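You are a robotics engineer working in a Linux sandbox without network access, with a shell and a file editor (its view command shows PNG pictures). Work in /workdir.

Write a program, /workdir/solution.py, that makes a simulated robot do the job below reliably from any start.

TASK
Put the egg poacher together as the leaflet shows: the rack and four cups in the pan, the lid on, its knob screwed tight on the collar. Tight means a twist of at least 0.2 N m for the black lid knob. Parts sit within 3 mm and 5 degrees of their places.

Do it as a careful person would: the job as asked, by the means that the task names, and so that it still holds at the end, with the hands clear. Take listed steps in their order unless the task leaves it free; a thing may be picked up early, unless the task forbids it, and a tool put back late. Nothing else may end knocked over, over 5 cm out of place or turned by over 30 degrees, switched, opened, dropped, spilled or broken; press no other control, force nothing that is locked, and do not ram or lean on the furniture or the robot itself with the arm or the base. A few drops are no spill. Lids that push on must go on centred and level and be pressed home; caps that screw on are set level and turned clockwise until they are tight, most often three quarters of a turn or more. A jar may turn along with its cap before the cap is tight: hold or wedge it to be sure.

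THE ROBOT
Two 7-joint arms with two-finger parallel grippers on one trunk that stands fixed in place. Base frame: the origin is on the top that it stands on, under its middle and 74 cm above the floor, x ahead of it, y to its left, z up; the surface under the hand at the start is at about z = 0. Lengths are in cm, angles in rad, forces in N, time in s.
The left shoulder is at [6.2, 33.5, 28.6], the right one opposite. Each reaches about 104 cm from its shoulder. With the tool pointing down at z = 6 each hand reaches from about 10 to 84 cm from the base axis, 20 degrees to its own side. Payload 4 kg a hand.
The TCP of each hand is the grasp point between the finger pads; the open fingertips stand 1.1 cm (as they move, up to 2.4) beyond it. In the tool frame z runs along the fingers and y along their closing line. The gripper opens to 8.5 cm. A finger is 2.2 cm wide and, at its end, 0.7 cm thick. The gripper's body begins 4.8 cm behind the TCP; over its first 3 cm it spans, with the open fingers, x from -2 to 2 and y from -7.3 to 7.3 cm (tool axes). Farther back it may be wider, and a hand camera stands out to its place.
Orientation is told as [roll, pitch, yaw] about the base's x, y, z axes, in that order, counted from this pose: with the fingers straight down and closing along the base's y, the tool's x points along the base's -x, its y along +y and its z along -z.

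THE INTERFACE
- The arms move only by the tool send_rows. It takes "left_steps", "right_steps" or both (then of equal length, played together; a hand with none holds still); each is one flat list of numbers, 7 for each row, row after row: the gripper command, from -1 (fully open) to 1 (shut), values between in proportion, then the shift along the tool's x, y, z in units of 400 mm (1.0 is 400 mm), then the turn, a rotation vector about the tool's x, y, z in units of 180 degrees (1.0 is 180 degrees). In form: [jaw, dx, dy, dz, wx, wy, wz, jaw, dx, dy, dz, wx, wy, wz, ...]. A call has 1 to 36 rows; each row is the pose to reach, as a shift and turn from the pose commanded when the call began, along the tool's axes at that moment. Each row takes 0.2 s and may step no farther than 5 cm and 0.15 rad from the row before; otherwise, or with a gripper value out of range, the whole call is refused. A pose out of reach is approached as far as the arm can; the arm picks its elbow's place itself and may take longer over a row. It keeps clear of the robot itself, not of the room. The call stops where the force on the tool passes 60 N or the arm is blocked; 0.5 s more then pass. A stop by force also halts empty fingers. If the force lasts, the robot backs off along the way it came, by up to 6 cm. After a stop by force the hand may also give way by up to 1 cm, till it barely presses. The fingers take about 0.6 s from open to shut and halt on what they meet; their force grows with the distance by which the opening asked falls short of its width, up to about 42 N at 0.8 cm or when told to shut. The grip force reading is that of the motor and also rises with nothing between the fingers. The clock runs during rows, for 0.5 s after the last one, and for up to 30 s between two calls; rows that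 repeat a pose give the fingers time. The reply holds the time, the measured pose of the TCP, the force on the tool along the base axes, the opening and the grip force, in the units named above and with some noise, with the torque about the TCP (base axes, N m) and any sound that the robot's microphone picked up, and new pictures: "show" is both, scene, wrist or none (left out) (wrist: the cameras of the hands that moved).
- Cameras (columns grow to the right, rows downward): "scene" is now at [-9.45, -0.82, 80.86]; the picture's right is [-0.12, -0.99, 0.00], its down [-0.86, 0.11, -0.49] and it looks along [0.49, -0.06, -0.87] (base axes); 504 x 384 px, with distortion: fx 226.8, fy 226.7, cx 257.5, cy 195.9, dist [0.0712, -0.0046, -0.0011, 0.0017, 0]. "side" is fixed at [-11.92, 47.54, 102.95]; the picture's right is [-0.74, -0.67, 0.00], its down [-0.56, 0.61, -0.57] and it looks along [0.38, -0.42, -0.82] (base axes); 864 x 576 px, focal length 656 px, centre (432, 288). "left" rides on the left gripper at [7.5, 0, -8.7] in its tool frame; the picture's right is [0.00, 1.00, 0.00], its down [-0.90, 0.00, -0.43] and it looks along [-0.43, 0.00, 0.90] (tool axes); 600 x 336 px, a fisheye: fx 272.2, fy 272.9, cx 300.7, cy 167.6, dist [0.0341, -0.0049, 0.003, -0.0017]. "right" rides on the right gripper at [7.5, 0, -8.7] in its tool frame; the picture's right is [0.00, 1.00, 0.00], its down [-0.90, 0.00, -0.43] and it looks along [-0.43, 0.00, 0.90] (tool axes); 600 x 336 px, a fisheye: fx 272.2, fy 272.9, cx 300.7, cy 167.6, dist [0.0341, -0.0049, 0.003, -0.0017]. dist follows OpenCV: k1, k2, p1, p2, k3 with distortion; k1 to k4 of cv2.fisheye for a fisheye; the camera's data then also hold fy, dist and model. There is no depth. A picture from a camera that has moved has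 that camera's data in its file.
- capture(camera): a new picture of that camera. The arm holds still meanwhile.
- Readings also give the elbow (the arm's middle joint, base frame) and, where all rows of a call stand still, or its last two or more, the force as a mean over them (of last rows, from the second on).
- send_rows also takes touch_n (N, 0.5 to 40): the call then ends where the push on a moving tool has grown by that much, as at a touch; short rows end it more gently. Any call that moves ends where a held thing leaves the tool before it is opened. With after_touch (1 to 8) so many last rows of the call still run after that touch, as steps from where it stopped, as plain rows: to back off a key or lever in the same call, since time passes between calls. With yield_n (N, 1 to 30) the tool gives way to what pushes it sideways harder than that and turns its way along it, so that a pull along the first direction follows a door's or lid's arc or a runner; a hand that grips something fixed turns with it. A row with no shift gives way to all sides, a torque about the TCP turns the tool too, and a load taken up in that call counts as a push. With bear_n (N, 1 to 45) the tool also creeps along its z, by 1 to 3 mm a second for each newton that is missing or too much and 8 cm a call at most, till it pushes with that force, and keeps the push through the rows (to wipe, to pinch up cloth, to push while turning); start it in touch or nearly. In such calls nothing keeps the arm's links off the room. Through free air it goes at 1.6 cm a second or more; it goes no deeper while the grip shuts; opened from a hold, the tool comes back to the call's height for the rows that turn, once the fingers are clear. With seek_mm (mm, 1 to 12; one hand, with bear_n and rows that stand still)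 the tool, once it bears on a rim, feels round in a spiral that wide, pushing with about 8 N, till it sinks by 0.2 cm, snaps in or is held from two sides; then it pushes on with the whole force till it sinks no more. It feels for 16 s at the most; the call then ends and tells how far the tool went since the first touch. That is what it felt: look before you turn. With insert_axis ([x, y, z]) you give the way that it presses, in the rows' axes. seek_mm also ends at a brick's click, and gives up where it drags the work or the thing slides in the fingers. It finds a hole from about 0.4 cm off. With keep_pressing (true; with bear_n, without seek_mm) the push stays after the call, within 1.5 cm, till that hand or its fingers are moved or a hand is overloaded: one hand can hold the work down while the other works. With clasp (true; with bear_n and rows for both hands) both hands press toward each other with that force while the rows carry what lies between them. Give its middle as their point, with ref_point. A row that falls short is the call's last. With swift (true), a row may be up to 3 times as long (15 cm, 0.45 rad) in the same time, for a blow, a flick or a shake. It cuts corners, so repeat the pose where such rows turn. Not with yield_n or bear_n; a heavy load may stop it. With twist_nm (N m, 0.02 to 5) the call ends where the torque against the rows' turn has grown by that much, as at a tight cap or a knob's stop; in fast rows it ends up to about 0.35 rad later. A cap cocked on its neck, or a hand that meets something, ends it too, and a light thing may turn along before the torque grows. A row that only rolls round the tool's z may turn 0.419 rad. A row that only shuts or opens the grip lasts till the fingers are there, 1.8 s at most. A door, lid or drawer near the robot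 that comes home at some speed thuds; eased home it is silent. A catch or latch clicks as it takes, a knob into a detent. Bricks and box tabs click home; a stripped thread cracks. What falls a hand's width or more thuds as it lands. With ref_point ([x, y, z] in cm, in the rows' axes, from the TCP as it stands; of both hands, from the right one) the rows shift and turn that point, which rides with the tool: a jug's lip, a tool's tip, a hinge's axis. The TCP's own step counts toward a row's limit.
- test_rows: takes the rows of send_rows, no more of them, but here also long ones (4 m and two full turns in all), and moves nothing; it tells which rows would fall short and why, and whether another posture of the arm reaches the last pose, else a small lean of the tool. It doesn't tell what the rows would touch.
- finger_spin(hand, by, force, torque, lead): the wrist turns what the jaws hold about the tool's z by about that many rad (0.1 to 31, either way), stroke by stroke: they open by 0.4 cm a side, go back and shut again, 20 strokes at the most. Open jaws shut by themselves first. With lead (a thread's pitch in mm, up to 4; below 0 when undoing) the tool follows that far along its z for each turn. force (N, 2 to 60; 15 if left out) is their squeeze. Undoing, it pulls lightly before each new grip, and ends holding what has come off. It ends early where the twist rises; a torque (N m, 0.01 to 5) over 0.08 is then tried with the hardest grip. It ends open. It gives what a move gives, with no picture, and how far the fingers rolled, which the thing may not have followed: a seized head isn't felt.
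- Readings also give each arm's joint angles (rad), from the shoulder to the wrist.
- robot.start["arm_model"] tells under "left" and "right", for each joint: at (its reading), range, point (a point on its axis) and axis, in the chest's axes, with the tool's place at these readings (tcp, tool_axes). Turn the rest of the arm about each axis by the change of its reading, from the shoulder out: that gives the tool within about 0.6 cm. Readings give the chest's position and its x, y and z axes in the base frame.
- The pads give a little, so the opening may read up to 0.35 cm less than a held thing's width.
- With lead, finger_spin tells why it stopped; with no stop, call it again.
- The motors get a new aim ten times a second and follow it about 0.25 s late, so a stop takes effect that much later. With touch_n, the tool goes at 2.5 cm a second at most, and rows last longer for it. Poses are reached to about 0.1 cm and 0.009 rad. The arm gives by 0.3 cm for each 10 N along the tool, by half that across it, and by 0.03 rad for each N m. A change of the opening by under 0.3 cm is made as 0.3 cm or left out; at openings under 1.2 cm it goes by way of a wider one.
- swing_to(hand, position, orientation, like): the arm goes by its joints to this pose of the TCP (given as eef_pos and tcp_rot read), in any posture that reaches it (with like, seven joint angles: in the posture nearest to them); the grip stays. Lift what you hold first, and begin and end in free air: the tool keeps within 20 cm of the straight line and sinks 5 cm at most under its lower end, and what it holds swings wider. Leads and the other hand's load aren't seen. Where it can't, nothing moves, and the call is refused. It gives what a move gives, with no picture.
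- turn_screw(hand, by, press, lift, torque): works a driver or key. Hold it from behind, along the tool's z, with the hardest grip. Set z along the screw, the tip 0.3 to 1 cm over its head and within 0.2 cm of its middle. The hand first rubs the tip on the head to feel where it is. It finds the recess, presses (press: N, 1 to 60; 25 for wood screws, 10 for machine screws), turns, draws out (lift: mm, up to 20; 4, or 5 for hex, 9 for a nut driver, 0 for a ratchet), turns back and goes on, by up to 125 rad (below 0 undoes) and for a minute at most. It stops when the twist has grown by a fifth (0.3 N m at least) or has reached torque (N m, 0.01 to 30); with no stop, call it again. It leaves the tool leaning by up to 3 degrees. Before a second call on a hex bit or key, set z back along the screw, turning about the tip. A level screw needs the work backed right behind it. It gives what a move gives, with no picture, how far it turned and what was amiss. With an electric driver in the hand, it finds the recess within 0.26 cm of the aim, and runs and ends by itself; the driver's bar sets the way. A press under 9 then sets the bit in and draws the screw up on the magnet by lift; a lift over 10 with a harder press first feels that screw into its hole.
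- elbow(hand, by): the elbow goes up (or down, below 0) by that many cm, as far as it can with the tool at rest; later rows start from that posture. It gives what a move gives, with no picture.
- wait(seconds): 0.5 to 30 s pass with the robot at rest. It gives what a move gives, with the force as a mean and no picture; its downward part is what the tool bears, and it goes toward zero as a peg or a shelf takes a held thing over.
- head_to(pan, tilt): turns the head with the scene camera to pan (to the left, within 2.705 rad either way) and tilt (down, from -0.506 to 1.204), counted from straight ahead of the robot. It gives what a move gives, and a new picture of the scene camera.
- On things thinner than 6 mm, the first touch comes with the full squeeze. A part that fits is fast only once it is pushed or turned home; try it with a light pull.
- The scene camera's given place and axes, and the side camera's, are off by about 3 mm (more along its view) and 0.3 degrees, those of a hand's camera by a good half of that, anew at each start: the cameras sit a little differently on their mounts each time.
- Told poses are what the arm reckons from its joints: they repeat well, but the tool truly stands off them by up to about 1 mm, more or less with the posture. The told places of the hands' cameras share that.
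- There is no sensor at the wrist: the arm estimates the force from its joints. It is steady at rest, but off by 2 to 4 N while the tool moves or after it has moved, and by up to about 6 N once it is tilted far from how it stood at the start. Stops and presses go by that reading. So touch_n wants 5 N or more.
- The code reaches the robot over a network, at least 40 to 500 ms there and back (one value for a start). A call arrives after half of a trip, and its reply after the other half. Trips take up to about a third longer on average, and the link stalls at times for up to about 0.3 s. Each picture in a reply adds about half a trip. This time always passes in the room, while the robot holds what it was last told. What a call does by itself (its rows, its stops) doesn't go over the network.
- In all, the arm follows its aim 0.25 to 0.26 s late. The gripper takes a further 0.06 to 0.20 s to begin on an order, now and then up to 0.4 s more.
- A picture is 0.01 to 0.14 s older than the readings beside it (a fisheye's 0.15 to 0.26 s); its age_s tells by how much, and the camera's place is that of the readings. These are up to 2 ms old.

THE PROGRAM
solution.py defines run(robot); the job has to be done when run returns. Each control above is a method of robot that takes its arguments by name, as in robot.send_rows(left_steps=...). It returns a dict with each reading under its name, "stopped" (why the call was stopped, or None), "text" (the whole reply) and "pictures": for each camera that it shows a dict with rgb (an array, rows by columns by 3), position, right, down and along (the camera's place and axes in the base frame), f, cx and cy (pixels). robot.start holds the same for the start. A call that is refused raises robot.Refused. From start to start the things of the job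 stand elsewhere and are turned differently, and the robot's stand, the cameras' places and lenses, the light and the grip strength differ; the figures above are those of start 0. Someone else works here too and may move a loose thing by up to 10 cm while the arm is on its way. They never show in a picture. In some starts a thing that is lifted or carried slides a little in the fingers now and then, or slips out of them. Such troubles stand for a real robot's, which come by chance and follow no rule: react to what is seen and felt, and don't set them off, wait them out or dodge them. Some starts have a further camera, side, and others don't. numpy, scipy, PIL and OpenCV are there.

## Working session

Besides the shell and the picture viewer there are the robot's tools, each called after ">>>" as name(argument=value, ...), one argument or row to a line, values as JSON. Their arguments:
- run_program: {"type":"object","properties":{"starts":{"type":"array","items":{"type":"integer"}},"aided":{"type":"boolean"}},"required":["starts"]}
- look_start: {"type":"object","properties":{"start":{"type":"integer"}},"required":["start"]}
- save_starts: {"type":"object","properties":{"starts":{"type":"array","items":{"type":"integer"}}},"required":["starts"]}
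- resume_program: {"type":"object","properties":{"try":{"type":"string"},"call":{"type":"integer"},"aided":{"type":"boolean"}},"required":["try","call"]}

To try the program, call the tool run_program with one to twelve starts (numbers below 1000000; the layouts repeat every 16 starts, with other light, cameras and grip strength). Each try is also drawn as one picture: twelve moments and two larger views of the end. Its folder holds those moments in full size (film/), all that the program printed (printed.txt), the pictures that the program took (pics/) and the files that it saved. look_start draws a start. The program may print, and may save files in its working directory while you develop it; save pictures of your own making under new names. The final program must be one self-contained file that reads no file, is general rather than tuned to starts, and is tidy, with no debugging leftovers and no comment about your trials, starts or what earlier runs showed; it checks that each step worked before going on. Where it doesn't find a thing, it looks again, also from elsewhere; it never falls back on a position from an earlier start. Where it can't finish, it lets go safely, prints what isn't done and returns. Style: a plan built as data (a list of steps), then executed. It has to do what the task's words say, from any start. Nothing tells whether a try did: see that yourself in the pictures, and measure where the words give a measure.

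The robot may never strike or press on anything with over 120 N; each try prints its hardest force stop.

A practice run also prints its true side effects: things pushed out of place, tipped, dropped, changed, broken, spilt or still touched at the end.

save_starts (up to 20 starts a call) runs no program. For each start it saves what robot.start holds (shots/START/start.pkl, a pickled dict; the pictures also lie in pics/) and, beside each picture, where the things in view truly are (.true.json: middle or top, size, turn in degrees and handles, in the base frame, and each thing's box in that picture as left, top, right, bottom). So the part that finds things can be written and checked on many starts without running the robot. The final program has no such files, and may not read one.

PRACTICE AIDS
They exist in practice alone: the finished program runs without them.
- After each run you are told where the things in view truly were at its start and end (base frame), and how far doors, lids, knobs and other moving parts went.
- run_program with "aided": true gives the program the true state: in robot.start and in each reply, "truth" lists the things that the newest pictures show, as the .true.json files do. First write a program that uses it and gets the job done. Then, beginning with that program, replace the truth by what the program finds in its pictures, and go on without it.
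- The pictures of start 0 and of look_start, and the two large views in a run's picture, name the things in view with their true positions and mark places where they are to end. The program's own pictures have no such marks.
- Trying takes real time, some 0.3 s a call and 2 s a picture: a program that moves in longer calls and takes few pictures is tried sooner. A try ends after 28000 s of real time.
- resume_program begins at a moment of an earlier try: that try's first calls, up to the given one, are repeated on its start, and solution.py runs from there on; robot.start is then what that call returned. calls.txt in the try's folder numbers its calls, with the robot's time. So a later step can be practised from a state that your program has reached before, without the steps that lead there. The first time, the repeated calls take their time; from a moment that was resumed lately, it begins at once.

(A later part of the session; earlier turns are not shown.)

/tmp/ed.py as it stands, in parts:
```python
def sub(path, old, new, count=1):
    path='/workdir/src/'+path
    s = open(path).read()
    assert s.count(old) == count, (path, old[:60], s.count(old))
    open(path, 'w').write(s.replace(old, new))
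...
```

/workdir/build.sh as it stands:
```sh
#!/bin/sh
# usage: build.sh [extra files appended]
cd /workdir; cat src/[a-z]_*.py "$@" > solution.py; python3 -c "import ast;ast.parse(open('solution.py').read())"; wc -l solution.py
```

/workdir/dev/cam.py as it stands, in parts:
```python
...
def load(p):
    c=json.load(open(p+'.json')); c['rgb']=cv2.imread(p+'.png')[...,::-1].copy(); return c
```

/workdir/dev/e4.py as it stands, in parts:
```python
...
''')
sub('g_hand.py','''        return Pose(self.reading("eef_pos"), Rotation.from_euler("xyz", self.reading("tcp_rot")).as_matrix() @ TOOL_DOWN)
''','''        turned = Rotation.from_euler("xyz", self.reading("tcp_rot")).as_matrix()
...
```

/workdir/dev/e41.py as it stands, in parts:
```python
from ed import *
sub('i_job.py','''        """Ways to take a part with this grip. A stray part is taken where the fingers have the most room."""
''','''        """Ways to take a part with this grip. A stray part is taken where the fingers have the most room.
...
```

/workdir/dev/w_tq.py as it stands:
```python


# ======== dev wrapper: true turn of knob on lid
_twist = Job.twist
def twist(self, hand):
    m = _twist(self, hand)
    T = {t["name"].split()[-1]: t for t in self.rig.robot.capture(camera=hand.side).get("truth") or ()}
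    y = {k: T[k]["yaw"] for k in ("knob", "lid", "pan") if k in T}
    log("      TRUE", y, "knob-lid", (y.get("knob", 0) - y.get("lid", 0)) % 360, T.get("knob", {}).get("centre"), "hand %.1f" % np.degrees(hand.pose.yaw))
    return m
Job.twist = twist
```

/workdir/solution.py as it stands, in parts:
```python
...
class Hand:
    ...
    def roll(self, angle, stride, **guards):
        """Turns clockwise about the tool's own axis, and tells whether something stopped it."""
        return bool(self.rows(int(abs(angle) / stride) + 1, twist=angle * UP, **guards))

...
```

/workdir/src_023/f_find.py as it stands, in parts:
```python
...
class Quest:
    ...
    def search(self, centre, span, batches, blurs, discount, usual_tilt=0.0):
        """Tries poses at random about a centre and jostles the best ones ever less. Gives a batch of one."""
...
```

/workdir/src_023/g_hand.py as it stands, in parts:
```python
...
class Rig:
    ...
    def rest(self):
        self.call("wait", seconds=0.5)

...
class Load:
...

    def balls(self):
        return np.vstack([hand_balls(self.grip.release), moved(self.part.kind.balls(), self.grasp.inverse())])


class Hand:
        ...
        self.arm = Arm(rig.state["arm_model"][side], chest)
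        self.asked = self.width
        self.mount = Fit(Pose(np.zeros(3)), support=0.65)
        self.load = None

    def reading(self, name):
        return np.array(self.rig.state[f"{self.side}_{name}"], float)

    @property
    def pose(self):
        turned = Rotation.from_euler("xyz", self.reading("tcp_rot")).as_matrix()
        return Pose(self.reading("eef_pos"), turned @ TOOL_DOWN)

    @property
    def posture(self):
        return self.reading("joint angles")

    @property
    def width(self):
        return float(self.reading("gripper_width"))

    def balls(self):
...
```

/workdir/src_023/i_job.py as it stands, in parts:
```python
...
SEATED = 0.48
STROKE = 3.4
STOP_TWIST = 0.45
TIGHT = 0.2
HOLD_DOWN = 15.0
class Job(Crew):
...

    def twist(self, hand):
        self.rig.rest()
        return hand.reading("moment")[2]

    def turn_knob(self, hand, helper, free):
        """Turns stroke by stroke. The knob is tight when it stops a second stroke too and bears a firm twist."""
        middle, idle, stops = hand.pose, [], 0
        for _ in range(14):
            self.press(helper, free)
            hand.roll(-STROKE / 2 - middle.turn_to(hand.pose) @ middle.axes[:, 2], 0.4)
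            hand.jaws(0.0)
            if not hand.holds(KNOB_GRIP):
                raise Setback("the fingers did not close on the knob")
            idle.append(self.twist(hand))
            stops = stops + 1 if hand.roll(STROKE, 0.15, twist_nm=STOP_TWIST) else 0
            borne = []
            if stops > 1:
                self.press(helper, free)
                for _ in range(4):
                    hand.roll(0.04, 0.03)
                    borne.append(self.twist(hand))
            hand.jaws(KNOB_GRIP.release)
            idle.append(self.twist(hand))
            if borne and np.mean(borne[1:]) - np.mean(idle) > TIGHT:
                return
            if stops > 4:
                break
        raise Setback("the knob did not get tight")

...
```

```bash
cd /workdir/runs; awk '/screw the knob/,0' 019_start110/log.txt | cut -c1-200 | sed -n '1,50p'; for d in 01[4-8]*; do [ -f $d/log.txt ] && awk -v d=$d '/screw the knob/{s=1} s&&/twist_nm/{printf "%s", ($0~/stopped/)?"S":"."} END{print " " d}' $d/log.txt; done | awk '{c[$1]++; e[$1]=$2} END{for(k in c) print c[k],k,e[k]}' | sort -rn
```

```text
===== screw the knob tight 564.5
329 574.8 swing r 0.0  [30.36, -32.83, 67.35] [0.0, 0.64, 3.14] w 4.88 0.1 F [-0.4, 0.0, -1.3] Mz -0.06  
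330 578.3 swing l 0.05  [50.11, 26.67, 62.06] [-0.773, 0.381, 1.988] w 8.48 0.0 F [-0.8, 3.1, -1.1] Mz -0.38  
331 582.0 swing l 0.01  [29.87, -19.08, 16.87] [0.004, -0.791, -0.262] w 8.48 0.0 F [0.4, 1.2, -0.6] Mz -0.16  
332 583.6 send_ l 1  [29.91, -19.08, 16.92] [0.002, -0.785, -0.267] w 1.52 0.1 F [0.2, 1.7, -0.3] Mz -0.29  
333 584.5 send_ l 2  [29.99, -19.13, 12.42] [0.002, -0.787, -0.258] w 1.52 0.0 F [-2.0, 1.0, -0.6] Mz -0.1  
334    rest Mz -0.16 F [-0.9, 0.4, -0.7] [0.0, 0.1, -1.4]
335 588.2 send_ l 11 {'touch_n': 6.0} [29.86, -19.17, 10.84] [-0.005, -0.789, -0.255] w 1.52 0.2 F [-2.0, 2.2, -0.4] Mz -0.35 stopped in row 10 (left hand): the force on the tool changed by as much as
336 589.3 send_ l 3  [29.92, -19.21, 10.84] [-0.011, -0.794, -0.248] w 1.52 0.1 F [-3.4, 3.6, 8.6] Mz -0.35  
337 590.5 send_ l 3  [29.93, -19.24, 10.83] [-0.012, -0.798, -0.248] w 1.52 0.1 F [-4.4, 5.4, 14.1] Mz -0.34  
338 594.0 swing r 0.01  [39.07, -21.57, 19.19] [-0.005, 0.002, 2.88] w 4.88 0.1 F [-1.5, -1.6, 1.1] Mz 0.0  
339 595.2 send_ r 1  [39.06, -21.58, 19.2] [0.001, 0.002, 2.88] w 5.28 0.0 F [-2.2, -0.5, 0.7] Mz 0.06  
340    rest Mz 0.06 F [-4.2, 5.1, 14.1] [-2.1, -0.5, 0.8]
    track lid [ 39.23 -21.52   4.9 ] NOT IN TRUTH moved [0.18 0.03 0.  ] fits (0.90 0.84 0.02)
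342 597.4 send_ r 2  [39.22, -21.49, 15.61] [0.002, 0.0, 2.88] w 5.28 0.1 F [0.0, 0.2, 1.5] Mz -0.05  
343 599.0 send_ r 5 {'touch_n': 8.0} [39.22, -21.47, 13.23] [0.001, 0.002, 2.88] w 5.28 0.0 F [-1.4, 0.2, 1.1] Mz -0.08  
344 600.8 send_ r 5  [39.24, -21.46, 13.22] [0.004, 0.003, -1.702] w 5.28 0.1 F [-2.5, -0.7, 0.8] Mz -0.12  
345 602.5 send_ r 1  [39.18, -21.51, 13.25] [0.0, 0.002, -1.702] w 3.52 38.6 F [-3.2, -1.0, 1.2] Mz -0.06  
346    rest Mz -0.06 F [-4.1, 4.8, 14.1] [-3.2, -1.2, 1.3]
347 608.7 send_ r 23 {'twist_nm': 0.45} [39.17, -21.63, 13.16] [0.0, 0.0, 1.178] w 3.52 38.7 F [-2.0, -3.8, 1.8] Mz 0.05  
348 609.7 send_ r 1  [39.23, -21.5, 13.22] [0.0, 0.0, 1.178] w 4.88 0.0 F [-0.8, 0.6, 1.1] Mz 0.04  
349    rest Mz 0.05 F [-2.7, 4.7, 14.0] [-0.9, 0.6, 1.2]
350 614.1 send_ r 9  [39.23, -21.45, 13.24] [0.001, 0.003, -1.698] w 4.88 0.1 F [-1.0, -1.0, 0.7] Mz -0.08  
351 615.6 send_ r 1  [39.2, -21.5, 13.24] [0.002, 0.002, -1.7] w 3.52 38.4 F [-0.3, 0.2, -1.7] Mz -0.24  
352    rest Mz -0.2 F [-2.6, 4.4, 14.0] [-0.5, 0.2, -1.7]
353 623.7 send_ r 23 {'twist_nm': 0.45} [39.2, -21.54, 13.2] [0.002, 0.002, 1.508] w 3.52 38.8 F [-1.1, 1.1, 1.0] Mz -0.05 stopped in row 22 (right hand): the torque grew by the amount asked; the comm
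354 624.8 send_ r 1  [39.21, -21.55, 13.2] [0.002, 0.002, 1.508] w 4.88 0.0 F [-0.7, 1.1, 0.0] Mz -0.03  
355    rest Mz -0.04 F [-2.9, 2.6, -0.8] [-0.5, 1.1, 0.0]
356 627.1 send_ l 3  [29.96, -19.27, 10.81] [-0.014, -0.804, -0.241] w 1.52 0.6 F [-4.5, 5.1, 9.0] Mz -0.27  
357 628.2 send_ l 3  [29.96, -19.31, 10.8] [-0.014, -0.808, -0.239] w 1.57 0.5 F [-5.5, 6.4, 14.3] Mz -0.23  
358 631.4 send_ r 8  [39.22, -21.58, 13.14] [0.0, 0.003, -1.698] w 4.88 0.1 F [-1.7, -0.9, 0.0] Mz 0.0  
359 633.0 send_ r 1  [39.21, -21.58, 13.17] [-0.002, 0.002, -1.7] w 3.55 38.7 F [-2.0, -0.3, -0.3] Mz -0.1  
360    rest Mz -0.1 F [-5.4, 5.0, 13.9] [-1.8, -0.5, -0.4]
361 640.0 send_ r 23 {'twist_nm': 0.45} [39.22, -21.58, 13.12] [-0.002, -0.002, 1.184] w 3.55 38.6 F [-1.0, 0.9, 0.2] Mz 0.18  
362 641.9 send_ r 1  [39.21, -21.58, 13.13] [-0.002, -0.002, 1.184] w 4.83 0.0 F [-2.0, 0.0, 1.3] Mz -0.09  
363    rest Mz -0.14 F [-4.4, 4.6, 14.2] [-1.4, -0.2, 1.5]
364 646.3 send_ r 9  [39.21, -21.62, 13.15] [-0.005, 0.0, -1.7] w 4.83 0.1 F [-1.3, -0.4, -0.1] Mz -0.28  
365 648.0 send_ r 1  [39.22, -21.63, 13.15] [-0.004, -0.002, -1.702] w 3.55 38.0 F [-1.2, -0.5, -0.4] Mz -0.23  
366    rest Mz -0.22 F [-4.3, 4.6, 14.2] [-0.9, -0.3, -0.6]
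367 656.6 send_ r 23 {'twist_nm': 0.45} [39.23, -21.6, 13.09] [-0.004, -0.003, 1.183] w 3.55 37.7 F [0.7, 0.6, -2.5] Mz -0.11  
368 658.5 send_ r 1  [39.22, -21.6, 13.19] [-0.003, -0.004, 1.174] w 4.83 0.0 F [-0.6, -1.0, -0.5] Mz -0.14  
369    rest Mz -0.12 F [-4.1, 4.3, 14.2] [-0.4, -1.1, -0.6]
370 663.0 send_ r 9  [39.23, -21.59, 13.15] [0.002, 0.001, -1.695] w 4.83 0.1 F [-0.6, -1.1, 1.2] Mz -0.05  
371 664.1 send_ r 1  [39.24, -21.59, 13.16] [0.001, -0.002, -1.698] w 3.55 38.9 F [-0.6, -1.0, 1.2] Mz -0.1  
372    rest Mz -0.1 F [-4.1, 4.4, 14.0] [-0.5, -1.2, 1.5]
373 671.2 send_ r 23 {'twist_nm': 0.45} [39.22, -21.65, 13.11] [0.002, -0.002, 1.183] w 3.55 39.0 F [-0.1, -1.0, 1.8] Mz -0.11  
374 672.3 send_ r 1  [39.18, -21.61, 13.15] [0.002, 0.0, 1.183] w 4.83 0.0 F [-2.3, 0.3, 0.4] Mz -0.16  
375    rest Mz -0.17 F [-4.0, 4.2, 14.0] [-2.1, 0.4, 0.7]
376 676.9 send_ r 9  [39.23, -21.52, 13.19] [-0.003, -0.002, -1.7] w 4.83 0.0 F [-2.0, -0.8, -0.8] Mz -0.09  
377 678.5 send_ r 1  [39.26, -21.53, 13.2] [-0.001, -0.002, -1.702] w 3.55 38.9 F [-1.0, 1.9, -0.2] Mz -0.12  
18 .......SS 017_start83
2 .......SSSSS 014_start5
2 .......SSS 017_start76
1 018_start95 
1 018_start94 
1 018_start93 
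1 018_start92 
1 018_start91 
1 018_start90 
1 018_start89 
1 018_start88 
1 018_start87 
1 018_start86 
1 018_start85 
1 018_start84 
1 017_start75 
1 016_start28 
1 016_start27 
1 016_start26 
1 016_start25 
1 016_start23 
1 016_start22 
1 016_start21 
1 016_start20 
1 016_start19 
1 016_start18 
1 016_start17 
1 016_start16 
1 015_start63 
1 015_start57 
1 ......SSSSSS 014_start1
1 .......SSSSSS 014_start2
1 .......SS.SSSSSS 015_start70
1 .......S 014_start4
1 ........SS 015_start66
```

```bash
cd /workdir/dev; export OMP_NUM_THREADS=1 OPENBLAS_NUM_THREADS=1
cat > e43.py <<'EOF'
from ed import *
sub('i_job.py','''STROKE = 3.4
''','''STROKE = 3.4
THREAD_TURNS = 4.5
''')
sub('i_job.py','''        """Turns stroke by stroke. The knob is tight when it stops a second stroke too and bears a firm twist."""
        middle, idle, stops = hand.pose, [], 0
        for _ in range(14):
''','''        """Turns stroke by stroke. The knob is tight when it stops a second stroke too and bears a firm twist.

        A weak grip slips without a stop, so past the thread's length the twist is measured after every stroke.
        """
        middle, idle, stops = hand.pose, [], 0
        for stroke in range(14):
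            overdue = stroke * STROKE > 2 * np.pi * THREAD_TURNS
''')
sub('i_job.py','''hand.roll(STROKE, 0.15, twist_nm=STOP_TWIST) else 0
            borne = []
            if stops > 1:
''','''hand.roll(STROKE / 2 if overdue else STROKE, 0.15, twist_nm=STOP_TWIST) else 0
            borne = []
            if stops > 1 or overdue:
''')
EOF
python3 e43.py; cd ..; ./build.sh; awk 'length>120' solution.py; sed -n '/def turn_knob/,/did not get tight/p' solution.py; cd dev; python3 fake.py 2 | head -1; cd ..; ./build.sh dev/w_log.py dev/w_cmp.py dev/w_tq.py
```

```text
1846 solution.py
    def turn_knob(self, hand, helper, free):
        """Turns stroke by stroke. The knob is tight when it stops a second stroke too and bears a firm twist.

        A weak grip slips without a stop, so past the thread's length the twist is measured after every stroke.
        """
        middle, idle, stops = hand.pose, [], 0
        for stroke in range(14):
            overdue = stroke * STROKE > 2 * np.pi * THREAD_TURNS
            self.press(helper, free)
            hand.roll(-STROKE / 2 - middle.turn_to(hand.pose) @ middle.axes[:, 2], 0.4)
            hand.jaws(0.0)
            if not hand.holds(KNOB_GRIP):
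                raise Setback("the fingers did not close on the knob")
            idle.append(self.twist(hand))
            stops = stops + 1 if hand.roll(STROKE / 2 if overdue else STROKE, 0.15, twist_nm=STOP_TWIST) else 0
            borne = []
            if stops > 1 or overdue:
                self.press(helper, free)
                for _ in range(4):
                    hand.roll(0.04, 0.03)
                    borne.append(self.twist(hand))
            hand.jaws(KNOB_GRIP.release)
            idle.append(self.twist(hand))
            if borne and np.mean(borne[1:]) - np.mean(idle) > TIGHT:
                return
            if stops > 4:
                break
        raise Setback("the knob did not get tight")
2 The egg poacher is put together.
1980 solution.py
```

>>> run_program(
  starts=[164,80],
  aided=true,
)

```text
start 164: the program ran to its end; ended at 1009 s after 591 calls; force stops 0; side effects: none; picture: runs/026_start164/film.png
truly, at the start (base frame, cm): poacher pan middle [35.4, 9.4, 2.8], turned -90.0 degrees; poacher rack middle [43.4, 36.9, 1.4], turned -70.0 degrees; poaching cup middle [15.6, 22.4, 2.3], turned -7.0 degrees; poaching cup middle [21.5, 38.2, 2.3], turned 54.0 degrees; poaching cup middle [15.9, 57.4, 2.3], turned -65.0 degrees; poaching cup middle [17.4, -1.5, 2.3], turned -31.0 degrees; glass poacher lid middle [47.9, -30.6, 3.3], turned -151.0 degrees; steel lid collar middle [16.6, -14.0, 0.5], turned 17.0 degrees; black lid knob middle [29.4, -25.0, 1.4], turned 51.0 degrees; egg poacher leaflet middle [66.8, 9.4, 13.3], turned -90.0 degrees
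truly, at the end (base frame, cm): poacher pan middle [35.7, 9.2, 2.8], turned -94.0 degrees; poacher rack middle [35.8, 9.3, 5.8], turned -95.0 degrees; poaching cup middle [31.6, 5.7, 4.4], turned -139.0 degrees; poaching cup middle [32.2, 13.3, 4.4], turned 131.0 degrees; poaching cup middle [39.3, 5.2, 4.4], turned -49.0 degrees; poaching cup middle [39.9, 12.8, 4.4], turned 41.0 degrees; glass poacher lid middle [35.9, 9.2, 8.2], turned -2.0 degrees; steel lid collar middle [35.9, 9.3, 9.7], turned 48.0 degrees; black lid knob middle [35.9, 9.2, 11.6], turned 22.0 degrees
set cup 2 into the rack: the cup has been moved
screw the knob tight: the knob did not get tight
The egg poacher is put together.
real s 2361 sim 817.9

start 80: the program ran to its end; ended at 700 s after 406 calls; force stops 0; side effects: none; picture: runs/026_start80/film.png
truly, at the start (base frame, cm): poacher pan middle [38.8, -15.4, 2.8], turned 89.0 degrees; poacher rack middle [46.3, 29.9, 1.4], turned 144.0 degrees; poaching cup middle [39.5, 6.2, 2.3], turned 22.0 degrees; poaching cup middle [11.2, 9.3, 2.3], turned 80.0 degrees; poaching cup middle [18.5, 24.5, 2.3], turned 46.0 degrees; poaching cup middle [11.2, -17.4, 2.3], turned 110.0 degrees; glass poacher lid middle [52.2, -46.9, 3.3], turned -74.0 degrees; steel lid collar middle [16.5, -30.0, 0.5], turned -70.0 degrees; black lid knob middle [29.8, -38.3, 1.4], turned 166.0 degrees; egg poacher leaflet middle [65.6, -10.1, 13.3], turned -88.0 degrees
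truly, at the end (base frame, cm): poacher pan middle [38.9, -15.4, 2.8], turned 89.0 degrees; poacher rack middle [38.9, -15.4, 5.8], turned 89.0 degrees; poaching cup middle [42.6, -19.4, 4.4], turned -46.0 degrees; poaching cup middle [35.2, -11.6, 4.4], turned 135.0 degrees; poaching cup middle [42.8, -11.6, 4.4], turned 44.0 degrees; poaching cup middle [35.1, -19.3, 4.4], turned -136.0 degrees; glass poacher lid middle [39.0, -15.5, 8.2], turned 14.0 degrees; steel lid collar middle [39.0, -15.4, 9.7], turned -50.0 degrees; black lid knob middle [39.0, -15.5, 11.6], turned -160.0 degrees
set cup 3 into the rack: the cup slipped out of the fingers
put the lid on: the lid slipped out of the fingers
The egg poacher is put together.
real s 1116 sim 544.0
```

```bash
cd /workdir; ./build.sh; awk '/screw the knob/,0' runs/026_start164/log.txt | cut -c1-150 | grep -v "send_ r 2 \|send_ l\|swing" | awk '/TRUE/{printf "  [%s %s]\n",$9,$NF; next} /rest Mz/{printf " rest %s",$4; next} /twist_nm/{printf "STROKE %s %s %s\n",$5, $(NF>24?0:0)~/stopped/?"stopped":"", $0~/Mz/?substr($0,index($0,"Mz"),8):""; next} /SETBACK/{print; next} /w 4\.8/&&/r 1 /{printf " open"} /w 3\.5/&&/r 1 /{printf " shut"}' | sed -n '19,140p'
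```

```text
1846 solution.py
 shut rest -0.12  [321.0 157.5]
STROKE 23  Mz -0.04
 open rest -0.03  [126.0 -37.3]
 shut rest -0.06  [126.0 157.5]
STROKE 23  Mz 0.2  
 open rest -0.07  [40.0 -37.5]
 shut rest 0.05  [40.0 157.7]
STROKE 23  Mz 0.26 
 open rest -0.01  [38.0 -37.3]
 shut rest -0.08  [37.0 157.6]
STROKE 12  Mz 0.28 
 rest 0.07  [37.0 57.8]
 rest 0.04  [36.0 55.6]
 rest 0.11  [36.0 53.4]
 rest 0.08  [36.0 51.0]
 open rest -0.1  [36.0 50.9]
 shut rest -0.22  [35.0 157.7]
STROKE 12 stopped Mz -0.21
 rest 0.1  [35.0 92.2]
 rest 0.09  [35.0 90.0]
 rest 0.12  [34.0 87.8]
 rest 0.07  [34.0 85.4]
 open rest -0.1  [34.0 84.8]
 shut rest -0.15  [34.0 157.8]
STROKE 12 stopped Mz -0.06
 rest 0.12  [34.0 129.7]
 rest 0.11  [33.0 127.4]
 rest -0.15  [33.0 124.9]
 rest 0.06  [33.0 122.8]
 open rest -0.05  [33.0 122.3]
 shut rest -0.06  [33.0 157.8]
STROKE 12  Mz 0.14 
 rest 0.01  [32.0 58.5]
 rest -0.03  [32.0 56.0]
 rest -0.07  [32.0 53.7]
 rest 0.09  [31.0 51.5]
 open rest -0.13  [31.0 50.9]
 shut rest -0.12  [31.0 157.5]
STROKE 12  Mz 0.16 
 rest 0.07  [31.0 58.3]
 rest 0.11  [31.0 56.0]
 rest 0.15  [31.0 53.6]
 rest -0.01  [31.0 51.2]
 open rest -0.09  [31.0 51.1]
!!!!! SETBACK the knob did not get tight
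 rest -0.22 rest 0.15 rest -0.06 shut rest -0.17  [31.0 172.4]
STROKE 23  Mz 0.16 
 open rest -0.14  [29.0 -22.5]
 shut rest -0.04  [29.0 172.4]
STROKE 23  Mz 0.11 
 open rest -0.1  [28.0 -22.4]
 shut rest -0.13  [28.0 172.3]
STROKE 23 stopped Mz -0.17
 open rest -0.14  [28.0 55.7]
 shut rest 0.05  [28.0 172.3]
STROKE 23  Mz 0.08 
 open rest -0.19  [27.0 -22.6]
 shut rest -0.19  [27.0 172.6]
STROKE 23  Mz 0.15 
 open rest -0.19  [26.0 -22.4]
 shut rest -0.16  [26.0 172.6]
STROKE 23 stopped Mz -0.24
 open rest -0.16  [26.0 130.8]
 shut rest -0.06  [26.0 172.3]
STROKE 23  Mz 0.23 
 open rest -0.07  [25.0 -22.7]
 shut rest -0.18  [25.0 172.5]
STROKE 23 stopped Mz -0.09
 open rest -0.03  [24.0 137.2]
 shut rest -0.03  [24.0 172.4]
STROKE 23  Mz 0.2  
 open rest -0.18  [24.0 -22.5]
 shut rest -0.3  [24.0 172.5]
STROKE 12 stopped Mz -0.15
 rest 0.09  [24.0 155.7]
 rest 0.08  [24.0 153.5]
 rest 0.23  [24.0 151.2]
 rest 0.15  [24.0 148.8]
 open rest -0.06  [24.0 148.7]
```

```bash
cd /workdir/runs; python3 - <<'EOF'
import re,numpy as np
for d in ('025_start164','026_start164','025_start173','026_start80'):
    s=open(d+'/log.txt').read(); s=s[s.index('===== screw'):]
    a=[float(x) for x in re.findall(r'knob-lid (\S+)',s)]; m=re.findall(r'rest Mz (\S+).*\n +TRUE',s)
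    tot=np.r_[0,np.cumsum([(p-q+20)%360-20 for p,q in zip(a,a[1:])])]
    print(d,re.search(r' w 3.5\d (\S+)',s)[1],'N;',' '.join('%d(%s)'%(t-1440,k) for t,k in zip(tot[13:],m[13:])))
EOF
```

```text
025_start164 20.1 N; -74(-0.08) -74(-0.23) 11(-0.16) 11(0.14) 12(-0.12) 13(-0.06) 14(-0.19) 15(-0.12) 15(-0.06) 15(0.02) 17(-0.17) 17(-0.14) 19(-0.09) 19(-0.14) 20(0.13) 20(-0.17) 20(-0.03) 20(-0.14) 21(0.15) 21(0.17) 21(0.16) 21(0.19) 21(-0.08)
026_start164 19.8 N; -75(-0.03) -75(-0.06) 11(-0.07) 11(0.05) 13(-0.01) 14(-0.08) 14(0.07) 15(0.04) 15(0.11) 15(0.08) 15(-0.1) 16(-0.22) 16(0.1) 16(0.09) 17(0.12) 17(0.07) 17(-0.1) 17(-0.15) 17(0.12) 18(0.11) 18(-0.15) 18(0.06) 18(-0.05) 18(-0.06) 19(0.01) 19(-0.03) 19(-0.07) 20(0.09) 20(-0.13) 20(-0.12) 20(0.07) 20(0.11) 20(0.15) 20(-0.01) 20(-0.09) 20(-0.17) 22(-0.14) 22(-0.04) 23(-0.1) 23(-0.13) 23(-0.14) 23(0.05) 24(-0.19) 24(-0.19) 25(-0.19) 25(-0.16) 25(-0.16) 25(-0.06) 26(-0.07) 26(-0.18) 27(-0.03) 27(-0.03) 27(-0.18) 27(-0.3) 27(0.09) 27(0.08) 27(0.23) 27(0.15) 27(-0.06)
025_start173 38.9 N; -75(0.17) -75(0.19) 19(0.21) 19(0.34) 26(0.39) 27(0.61) 28(0.78) 28(0.53) 29(0.13)
026_start80 21.1 N; -75(0.04) -75(-0.06) 11(-0.07) 11(-0.03) 15(0.43) 14(0.19) 15(0.28) 15(0.28) 15(-0.1)
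```

```bash
cd /workdir/runs; cat > ../dev/t74.py <<'EOF'
import re,glob,numpy as np
for f in sorted(glob.glob('/workdir/runs/0*/log.txt')):
    if int(f.split('/')[3][:3])<17: continue
    s=open(f).read()
    if '===== screw' not in s: continue
    L=[l for l in s[s.index('===== screw'):].split('\n') if 'TRUE' not in l]
    mz=lambda l: float(re.search(r'Mz (\S+)',l)[1])
    idle=[];out=[];now=[];later=[]
    for i,l in enumerate(L[:-1]):
        if 'SETBACK' in l: idle=[]; out.append('|')
        m=re.search(r'send_ \w (\d+) .* w (\S+) (\S+)',l)
        if not m or 'rest Mz' not in L[i+1]: continue
        if m[1]=='1':
            idle.append(mz(L[i+1]))
            if now: out.append('%.2f/%.2f'%(np.mean(now[1:])-np.mean(idle),np.mean(later[1:])-np.mean(idle))); now=[];later=[]
        elif m[1]=='2' and 3.2<float(m[2])<3.9: now.append(mz(l)); later.append(mz(L[i+1])); g=m[3]
    if out: print(f.split('/')[3],g,*out)
EOF
python3 ../dev/t74.py
```

```text
017_start72 29.4 0.41/0.28 | | |
017_start73 28.9 0.48/0.41
017_start74 39.1 0.70/0.50
017_start76 32.8 0.31/0.15 0.61/0.45
017_start77 36.4 0.60/0.31
017_start78 40.8 0.63/0.40
017_start79 31.8 0.69/0.37
017_start80 21.8 0.43/0.34
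017_start81 39.8 0.83/0.49
017_start82 32.5 0.54/0.33
017_start83 34.5 0.65/0.45
019_start100 36.6 0.54/0.30
019_start101 36.1 0.49/0.33
019_start102 25.3 0.46/0.38
019_start103 41.9 0.81/0.62
019_start104 41.0 0.73/0.54
019_start105 27.9 0.70/0.50
019_start106 27.7 0.38/0.18 0.53/0.40
019_start107 25.4 0.47/0.38
019_start108 30.9 0.53/0.41
019_start109 32.7 0.44/0.30
019_start110 38.9 0.89/0.75
019_start111 33.7 0.75/0.58
025_start164 19.6 | 0.33/0.26
025_start173 39.1 0.78/0.42
026_start164 19.7 0.29/0.17 0.28/0.19 0.27/0.10 0.24/0.09 0.27/0.18 | 0.41/0.28
026_start80 22.0 0.47/0.25
```

```bash
cd /workdir/dev; export OMP_NUM_THREADS=1 OPENBLAS_NUM_THREADS=1
cat > e44.py <<'EOF'
from ed import *
sub('g_hand.py','''    def balls(self):
        return self.load.balls() if''','''    @property
    def twist(self):
        return self.reading("moment")[2]

    def balls(self):
        return self.load.balls() if''')
sub('i_job.py','''    def twist(self, hand):
        self.rig.rest()
        return hand.reading("moment")[2]
''','''    def idle_twist(self, hand):
        self.rig.rest()
        return hand.twist
''')
sub('i_job.py','idle.append(self.twist(hand))','idle.append(self.idle_twist(hand))',2)
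sub('i_job.py','borne.append(self.twist(hand))','borne.append(hand.twist)')
EOF
python3 e44.py; cd ..; ./build.sh; awk 'length>120' solution.py; cd dev; python3 fake.py 7 | head -1; python3 unused.py; cd ..; grep -c "dev wrapper" solution.py; rm -rf src_024; cp -r src src_024; cp solution.py dev/final_027.py
```

```text
1850 solution.py
7 The egg poacher is put together.
def run
def __getitem__
def __matmul__
arg withdraw attempt
0
```

>>> run_program(
  starts=[176,177,178,179,180,181,182,183,184,185,186,187],
  aided=false,
)

```text
start 176: the program ran to its end; ended at 655 s after 357 calls; force stops 0; side effects: none; picture: runs/027_start176/film.png
truly, at the start (base frame, cm): poacher pan middle [38.8, -15.4, 2.8], turned 89.0 degrees; poacher rack middle [46.3, 29.9, 1.4], turned 144.0 degrees; poaching cup middle [39.5, 6.2, 2.3], turned 22.0 degrees; poaching cup middle [11.2, 9.3, 2.3], turned 80.0 degrees; poaching cup middle [18.5, 24.5, 2.3], turned 46.0 degrees; poaching cup middle [11.2, -17.4, 2.3], turned 110.0 degrees; glass poacher lid middle [52.2, -46.9, 3.3], turned -74.0 degrees; steel lid collar middle [16.5, -30.0, 0.5], turned -70.0 degrees; black lid knob middle [29.8, -38.3, 1.4], turned 166.0 degrees; egg poacher leaflet middle [65.6, -10.1, 13.3], turned -88.0 degrees
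truly, at the end (base frame, cm): poacher pan middle [38.9, -15.5, 2.8], turned 89.0 degrees; poacher rack middle [38.8, -15.5, 5.8], turned 179.0 degrees; poaching cup middle [42.6, -19.4, 4.4], turned -46.0 degrees; poaching cup middle [35.1, -11.5, 4.4], turned 134.0 degrees; poaching cup middle [42.8, -11.9, 4.4], turned 43.0 degrees; poaching cup middle [35.1, -19.3, 4.4], turned -136.0 degrees; glass poacher lid middle [39.0, -15.6, 8.2], turned -40.0 degrees; steel lid collar middle [39.0, -15.6, 9.7], turned -51.0 degrees; black lid knob middle [39.0, -15.6, 11.6], turned 127.0 degrees
put the collar on the lid's stud: the fingers did not close on the collar
The egg poacher is put together.

start 177: the program ran to its end; ended at 722 s after 385 calls; force stops 0; side effects: none; picture: runs/027_start177/film.png
truly, at the start (base frame, cm): poacher pan middle [35.4, -20.6, 2.8], turned -90.0 degrees; poacher rack middle [42.6, 6.8, 1.4], turned -81.0 degrees; poaching cup middle [8.4, -12.0, 2.3], turned 35.0 degrees; poaching cup middle [24.5, 9.8, 2.3], turned -99.0 degrees; poaching cup middle [14.7, 22.8, 2.3], turned 0.0 degrees; poaching cup middle [18.9, -10.6, 2.3], turned -93.0 degrees; glass poacher lid middle [43.7, -51.3, 3.3], turned -86.0 degrees; steel lid collar middle [28.5, -38.9, 0.5], turned 169.0 degrees; black lid knob middle [13.8, -28.5, 1.4], turned -114.0 degrees; egg poacher leaflet middle [66.8, -20.6, 13.3], turned -90.0 degrees
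truly, at the end (base frame, cm): poacher pan middle [35.4, -20.6, 2.8], turned -90.0 degrees; poacher rack middle [35.5, -20.7, 5.8], turned 179.0 degrees; poaching cup middle [39.4, -17.0, 4.4], turned 43.0 degrees; poaching cup middle [39.2, -24.6, 4.4], turned -45.0 degrees; poaching cup middle [31.6, -16.8, 4.4], turned 134.0 degrees; poaching cup middle [31.6, -24.5, 4.4], turned -135.0 degrees; glass poacher lid middle [35.3, -20.7, 8.2], turned -97.0 degrees; steel lid collar middle [35.3, -20.7, 9.7], turned 173.0 degrees; black lid knob middle [35.3, -20.7, 11.6], turned -137.0 degrees
put the collar on the lid's stud: the fingers did not close on the collar
The egg poacher is put together.

start 178: the program ran to its end; ended at 703 s after 336 calls; force stops 0; side effects: none; picture: runs/027_start178/film.png
truly, at the start (base frame, cm): poacher pan middle [39.9, -9.7, 2.8], turned -178.0 degrees; poacher rack middle [44.4, 13.9, 1.4], turned -90.0 degrees; poaching cup middle [15.8, -2.0, 2.3], turned 6.0 degrees; poaching cup middle [7.6, 15.8, 2.3], turned 51.0 degrees; poaching cup middle [27.2, 31.2, 2.3], turned -17.0 degrees; poaching cup middle [26.7, -31.1, 2.3], turned -6.0 degrees; glass poacher lid middle [44.6, -42.6, 3.3], turned -92.0 degrees; steel lid collar middle [16.8, -38.7, 0.5], turned 94.0 degrees; black lid knob middle [16.3, -27.8, 1.4], turned -69.0 degrees; egg poacher leaflet middle [66.8, -10.6, 13.3], turned -90.0 degrees
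truly, at the end (base frame, cm): poacher pan middle [40.0, -9.8, 2.8], turned -177.0 degrees; poacher rack middle [40.1, -9.8, 5.8], turned -177.0 degrees; poaching cup middle [36.6, -13.8, 4.4], turned -132.0 degrees; poaching cup middle [36.0, -6.2, 4.4], turned 137.0 degrees; poaching cup middle [44.1, -13.4, 4.4], turned -42.0 degrees; poaching cup middle [43.8, -5.9, 4.4], turned 48.0 degrees; glass poacher lid middle [40.2, -9.9, 8.2], turned -99.0 degrees; steel lid collar middle [40.1, -9.9, 9.7], turned 102.0 degrees; black lid knob middle [40.2, -9.9, 11.6], turned -63.0 degrees
The egg poacher is put together.

start 179: the program ran to its end; ended at 661 s after 346 calls; force stops 0; side effects: none; picture: runs/027_start179/film.png
truly, at the start (base frame, cm): poacher pan middle [38.0, -16.7, 2.8], turned -178.0 degrees; poacher rack middle [43.6, 10.9, 1.4], turned -79.0 degrees; poaching cup middle [24.3, 2.3, 2.3], turned 2.0 degrees; poaching cup middle [14.7, 15.7, 2.3], turned -105.0 degrees; poaching cup middle [16.5, 27.7, 2.3], turned -65.0 degrees; poaching cup middle [14.5, -19.2, 2.3], turned -77.0 degrees; glass poacher lid middle [43.0, -43.4, 3.3], turned -95.0 degrees; steel lid collar middle [32.2, -60.1, 0.5], turned -128.0 degrees; black lid knob middle [19.1, -52.1, 1.4], turned -104.0 degrees; egg poacher leaflet middle [66.8, -15.6, 13.3], turned -90.0 degrees
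truly, at the end (base frame, cm): poacher pan middle [38.0, -16.8, 2.8], turned -178.0 degrees; poacher rack middle [38.1, -16.8, 5.8], turned -88.0 degrees; poaching cup middle [42.0, -20.4, 4.4], turned -43.0 degrees; poaching cup middle [34.4, -20.7, 4.4], turned -132.0 degrees; poaching cup middle [34.1, -13.1, 4.4], turned 137.0 degrees; poaching cup middle [41.6, -13.0, 4.4], turned 48.0 degrees; glass poacher lid middle [38.0, -17.0, 8.2], turned -35.0 degrees; steel lid collar middle [38.0, -17.0, 9.7], turned -78.0 degrees; black lid knob middle [38.0, -17.0, 11.6], turned -19.0 degrees
set cup 3 into the rack: the cup has been moved
The egg poacher is put together.

start 180: the program ran to its end; ended at 631 s after 354 calls; force stops 0; side effects: none; picture: runs/027_start180/film.png
truly, at the start (base frame, cm): poacher pan middle [35.4, 9.4, 2.8], turned -90.0 degrees; poacher rack middle [43.4, 36.9, 1.4], turned -70.0 degrees; poaching cup middle [15.6, 22.4, 2.3], turned -7.0 degrees; poaching cup middle [21.5, 38.2, 2.3], turned 54.0 degrees; poaching cup middle [15.9, 57.4, 2.3], turned -65.0 degrees; poaching cup middle [17.4, -1.5, 2.3], turned -31.0 degrees; glass poacher lid middle [47.9, -30.6, 3.3], turned -151.0 degrees; steel lid collar middle [16.6, -14.0, 0.5], turned 17.0 degrees; black lid knob middle [29.4, -25.0, 1.4], turned 51.0 degrees; egg poacher leaflet middle [66.8, 9.4, 13.3], turned -90.0 degrees
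truly, at the end (base frame, cm): poacher pan middle [35.6, 9.3, 2.8], turned -91.0 degrees; poacher rack middle [35.6, 9.4, 5.8], turned -91.0 degrees; poaching cup middle [31.7, 5.5, 4.4], turned -135.0 degrees; poaching cup middle [31.9, 13.1, 4.4], turned 135.0 degrees; poaching cup middle [39.2, 5.4, 4.4], turned -46.0 degrees; poaching cup middle [39.4, 13.1, 4.4], turned 44.0 degrees; glass poacher lid middle [35.7, 9.3, 8.2], turned -12.0 degrees; steel lid collar middle [35.7, 9.2, 9.7], turned 50.0 degrees; black lid knob middle [35.7, 9.3, 11.6], turned 10.0 degrees
put the lid on: the lid came to rest +0.6 cm off its seat's height
The egg poacher is put together.

start 181: the program ran to its end; ended at 664 s after 387 calls; force stops 0; side effects: none; picture: runs/027_start181/film.png
truly, at the start (base frame, cm): poacher pan middle [38.9, 9.6, 2.8], turned -89.0 degrees; poacher rack middle [44.9, 46.1, 1.4], turned 177.0 degrees; poaching cup middle [8.5, 15.0, 2.3], turned 108.0 degrees; poaching cup middle [17.8, 35.8, 2.3], turned 118.0 degrees; poaching cup middle [26.4, 60.7, 2.3], turned 42.0 degrees; poaching cup middle [16.5, -2.2, 2.3], turned 145.0 degrees; glass poacher lid middle [38.0, -18.7, 3.3], turned -88.0 degrees; steel lid collar middle [21.7, -19.1, 0.5], turned -119.0 degrees; black lid knob middle [35.4, -34.4, 1.4], turned -108.0 degrees; egg poacher leaflet middle [66.6, 6.1, 13.3], turned -91.0 degrees
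truly, at the end (base frame, cm): poacher pan middle [39.0, 9.6, 2.8], turned -89.0 degrees; poacher rack middle [39.0, 9.5, 5.8], turned -179.0 degrees; poaching cup middle [35.2, 13.4, 4.4], turned 136.0 degrees; poaching cup middle [42.8, 5.9, 4.4], turned -44.0 degrees; poaching cup middle [42.8, 13.3, 4.4], turned 45.0 degrees; poaching cup middle [35.3, 5.8, 4.4], turned -135.0 degrees; glass poacher lid middle [39.1, 9.6, 8.2], turned -99.0 degrees; steel lid collar middle [39.1, 9.5, 9.7], turned -100.0 degrees; black lid knob middle [39.1, 9.6, 11.6], turned -30.0 degrees
set cup 1 into the rack: the cup has been moved
The egg poacher is put together.

start 182: the program ran to its end; ended at 654 s after 395 calls; force stops 0; side effects: none; picture: runs/027_start182/film.png
truly, at the start (base frame, cm): poacher pan middle [35.4, 4.4, 2.8], turned -90.0 degrees; poacher rack middle [43.4, 31.9, 1.4], turned -70.0 degrees; poaching cup middle [22.6, 24.5, 2.3], turned -9.0 degrees; poaching cup middle [16.1, 8.9, 2.3], turned 20.0 degrees; poaching cup middle [20.0, 38.0, 2.3], turned -162.0 degrees; poaching cup middle [9.7, -19.0, 2.3], turned -117.0 degrees; glass poacher lid middle [36.3, -37.3, 3.3], turned 167.0 degrees; steel lid collar middle [25.0, -15.7, 0.5], turned -9.0 degrees; black lid knob middle [10.9, 0.6, 1.4], turned 2.0 degrees; egg poacher leaflet middle [66.8, 4.4, 13.3], turned -90.0 degrees
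truly, at the end (base frame, cm): poacher pan middle [35.5, 4.4, 2.8], turned -90.0 degrees; poacher rack middle [35.5, 4.3, 5.8], turned -90.0 degrees; poaching cup middle [39.3, 8.2, 4.4], turned 44.0 degrees; poaching cup middle [39.4, 0.7, 4.4], turned -45.0 degrees; poaching cup middle [31.7, 8.3, 4.4], turned 135.0 degrees; poaching cup middle [31.7, 0.6, 4.4], turned -135.0 degrees; glass poacher lid middle [35.6, 4.3, 8.2], turned 165.0 degrees; steel lid collar middle [35.6, 4.4, 9.7], turned 33.0 degrees; black lid knob middle [35.6, 4.3, 11.6], turned 90.0 degrees
set cup 3 into the rack: the cup slipped out of the fingers
The egg poacher is put together.

start 183: the program ran to its end; ended at 566 s after 343 calls; force stops 0; side effects: none; picture: runs/027_start183/film.png
truly, at the start (base frame, cm): poacher pan middle [30.4, -0.6, 2.8], turned -90.0 degrees; poacher rack middle [39.2, 30.5, 1.4], turned -78.0 degrees; poaching cup middle [11.7, -6.5, 2.3], turned -156.0 degrees; poaching cup middle [21.0, 19.8, 2.3], turned 29.0 degrees; poaching cup middle [19.6, 36.4, 2.3], turned -3.0 degrees; poaching cup middle [12.9, -20.1, 2.3], turned 133.0 degrees; glass poacher lid middle [37.8, -30.7, 3.3], turned -91.0 degrees; steel lid collar middle [19.0, -37.6, 0.5], turned -96.0 degrees; black lid knob middle [23.2, -19.0, 1.4], turned -20.0 degrees; egg poacher leaflet middle [61.8, -0.6, 13.3], turned -90.0 degrees
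truly, at the end (base frame, cm): poacher pan middle [30.5, -0.6, 2.8], turned -90.0 degrees; poacher rack middle [30.5, -0.7, 5.8], turned -90.0 degrees; poaching cup middle [26.7, -4.3, 4.4], turned -135.0 degrees; poaching cup middle [34.4, 3.2, 4.4], turned 44.0 degrees; poaching cup middle [34.3, -4.3, 4.4], turned -45.0 degrees; poaching cup middle [26.7, 3.1, 4.4], turned 136.0 degrees; glass poacher lid middle [30.5, -0.7, 8.2], turned -86.0 degrees; steel lid collar middle [30.6, -0.8, 9.7], turned -123.0 degrees; black lid knob middle [30.5, -0.7, 11.6], turned -4.0 degrees
The egg poacher is put together.

start 184: the program ran to its end; ended at 752 s after 373 calls; force stops 0; side effects: none; picture: runs/027_start184/film.png
truly, at the start (base frame, cm): poacher pan middle [35.6, -0.1, 2.8], turned -91.0 degrees; poacher rack middle [48.9, 31.8, 1.4], turned 3.0 degrees; poaching cup middle [13.3, 7.0, 2.3], turned 51.0 degrees; poaching cup middle [22.7, 22.4, 2.3], turned -137.0 degrees; poaching cup middle [27.3, 38.0, 2.3], turned -31.0 degrees; poaching cup middle [14.1, -10.5, 2.3], turned 17.0 degrees; glass poacher lid middle [43.8, -27.5, 3.3], turned -87.0 degrees; steel lid collar middle [21.6, -29.2, 0.5], turned 80.0 degrees; black lid knob middle [45.4, -46.1, 1.4], turned -38.0 degrees; egg poacher leaflet middle [66.4, -1.2, 13.3], turned -90.0 degrees
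truly, at the end (base frame, cm): poacher pan middle [35.9, 0.1, 2.8], turned -94.0 degrees; poacher rack middle [36.0, 0.1, 5.8], turned -4.0 degrees; poaching cup middle [32.4, 4.1, 4.4], turned 130.0 degrees; poaching cup middle [32.0, -3.2, 4.4], turned -140.0 degrees; poaching cup middle [39.6, -3.9, 4.4], turned -49.0 degrees; poaching cup middle [40.1, 3.4, 4.4], turned 40.0 degrees; glass poacher lid middle [35.9, 0.0, 8.2], turned -68.0 degrees; steel lid collar middle [35.9, 0.1, 9.7], turned 144.0 degrees; black lid knob middle [35.9, 0.0, 11.6], turned 65.0 degrees
set cup 2 into the rack: the cup slipped out of the fingers
set cup 4 into the rack: the cup has been moved
The egg poacher is put together.

start 185: the program ran to its end; ended at 769 s after 408 calls; force stops 0; side effects: none; picture: runs/027_start185/film.png
truly, at the start (base frame, cm): poacher pan middle [38.4, -7.8, 2.8], turned -84.0 degrees; poacher rack middle [46.4, 31.8, 1.4], turned 136.0 degrees; poaching cup middle [17.7, -3.3, 2.3], turned 26.0 degrees; poaching cup middle [10.3, 7.2, 2.3], turned -98.0 degrees; poaching cup middle [14.1, 21.4, 2.3], turned 172.0 degrees; poaching cup middle [16.8, -21.7, 2.3], turned -25.0 degrees; glass poacher lid middle [39.3, -42.1, 3.3], turned -83.0 degrees; steel lid collar middle [23.2, -36.5, 0.5], turned -23.0 degrees; black lid knob middle [19.7, -45.1, 1.4], turned 52.0 degrees; egg poacher leaflet middle [65.3, -13.4, 13.3], turned -86.0 degrees
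truly, at the end (base frame, cm): poacher pan middle [38.5, -7.9, 2.8], turned -84.0 degrees; poacher rack middle [38.4, -8.0, 5.8], turned 96.0 degrees; poaching cup middle [42.5, -11.1, 4.4], turned -39.0 degrees; poaching cup middle [35.1, -12.0, 4.4], turned -130.0 degrees; poaching cup middle [34.4, -4.4, 4.4], turned 141.0 degrees; poaching cup middle [41.8, -3.9, 4.4], turned 50.0 degrees; glass poacher lid middle [38.5, -8.0, 8.2], turned -41.0 degrees; steel lid collar middle [38.4, -8.0, 9.7], turned -27.0 degrees; black lid knob middle [38.5, -8.0, 11.6], turned 23.0 degrees
set cup 4 into the rack: the cup slipped out of the fingers
The egg poacher is put together.

start 186: the program ran to its end; ended at 864 s after 506 calls; force stops 0; side effects: none; picture: runs/027_start186/film.png
truly, at the start (base frame, cm): poacher pan middle [35.4, -10.6, 2.8], turned -90.0 degrees; poacher rack middle [43.4, 16.9, 1.4], turned -70.0 degrees; poaching cup middle [18.6, 4.4, 2.3], turned -38.0 degrees; poaching cup middle [22.2, 17.7, 2.3], turned 42.0 degrees; poaching cup middle [21.7, 30.4, 2.3], turned -58.0 degrees; poaching cup middle [27.0, -33.4, 2.3], turned 8.0 degrees; glass poacher lid middle [44.4, -37.1, 3.3], turned -179.0 degrees; steel lid collar middle [14.2, -19.7, 0.5], turned -46.0 degrees; black lid knob middle [15.9, -27.3, 1.4], turned 76.0 degrees; egg poacher leaflet middle [67.2, -11.6, 13.3], turned -90.0 degrees
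truly, at the end (base frame, cm): poacher pan middle [35.4, -10.6, 2.8], turned -90.0 degrees; poacher rack middle [35.5, -10.6, 5.8], turned -90.0 degrees; poaching cup middle [39.3, -6.9, 4.4], turned 43.0 degrees; poaching cup middle [31.8, -6.9, 4.4], turned 135.0 degrees; poaching cup middle [31.7, -14.4, 4.4], turned -135.0 degrees; poaching cup middle [39.2, -14.4, 4.4], turned -45.0 degrees; glass poacher lid middle [35.4, -10.7, 8.2], turned 46.0 degrees; steel lid collar middle [35.4, -10.7, 9.7], turned -35.0 degrees; black lid knob middle [35.4, -10.7, 11.6], turned 48.0 degrees
set the rack into the pan: the rack is not where it was
set cup 1 into the rack: the cup has been moved
put the lid on: the lid came to rest +0.8 cm off its seat's height
put the lid on: the lid came to rest +0.7 cm off its seat's height
put the lid on: the lid came to rest +0.7 cm off its seat's height
put the lid on: the lid came to rest +0.6 cm off its seat's height
put the lid on: the lid came to rest +0.7 cm off its seat's height
put the lid on: the lid came to rest +0.7 cm off its seat's height
put the lid on: the lid came to rest +0.8 cm off its seat's height
put the lid on: the lid came to rest +0.7 cm off its seat's height
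put the lid on: the lid came to rest +0.7 cm off its seat's height
The egg poacher is put together.

start 187: the program ran to its end; ended at 737 s after 360 calls; force stops 0; side effects: none; picture: runs/027_start187/film.png
truly, at the start (base frame, cm): poacher pan middle [30.4, -15.6, 2.8], turned -90.0 degrees; poacher rack middle [38.6, 14.4, 1.4], turned -77.0 degrees; poaching cup middle [5.8, -14.1, 2.3], turned -101.0 degrees; poaching cup middle [18.4, 9.2, 2.3], turned -16.0 degrees; poaching cup middle [2.8, 12.6, 2.3], turned -171.0 degrees; poaching cup middle [17.7, -39.0, 2.3], turned 159.0 degrees; glass poacher lid middle [38.1, -46.4, 3.3], turned -103.0 degrees; steel lid collar middle [16.0, -48.9, 0.5], turned 17.0 degrees; black lid knob middle [24.3, -62.4, 1.4], turned -179.0 degrees; egg poacher leaflet middle [61.8, -15.6, 13.3], turned -90.0 degrees
truly, at the end (base frame, cm): poacher pan middle [30.4, -15.6, 2.8], turned -90.0 degrees; poacher rack middle [30.4, -15.6, 5.8], turned -91.0 degrees; poaching cup middle [26.6, -19.4, 4.4], turned -136.0 degrees; poaching cup middle [34.2, -19.4, 4.4], turned -45.0 degrees; poaching cup middle [26.6, -11.8, 4.4], turned 135.0 degrees; poaching cup middle [34.3, -11.9, 4.4], turned 45.0 degrees; glass poacher lid middle [30.3, -15.6, 8.2], turned -115.0 degrees; steel lid collar middle [30.3, -15.6, 9.7], turned 18.0 degrees; black lid knob middle [30.3, -15.6, 11.6], turned -137.0 degrees
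set the rack into the pan: the rack has been moved
The egg poacher is put together.
```

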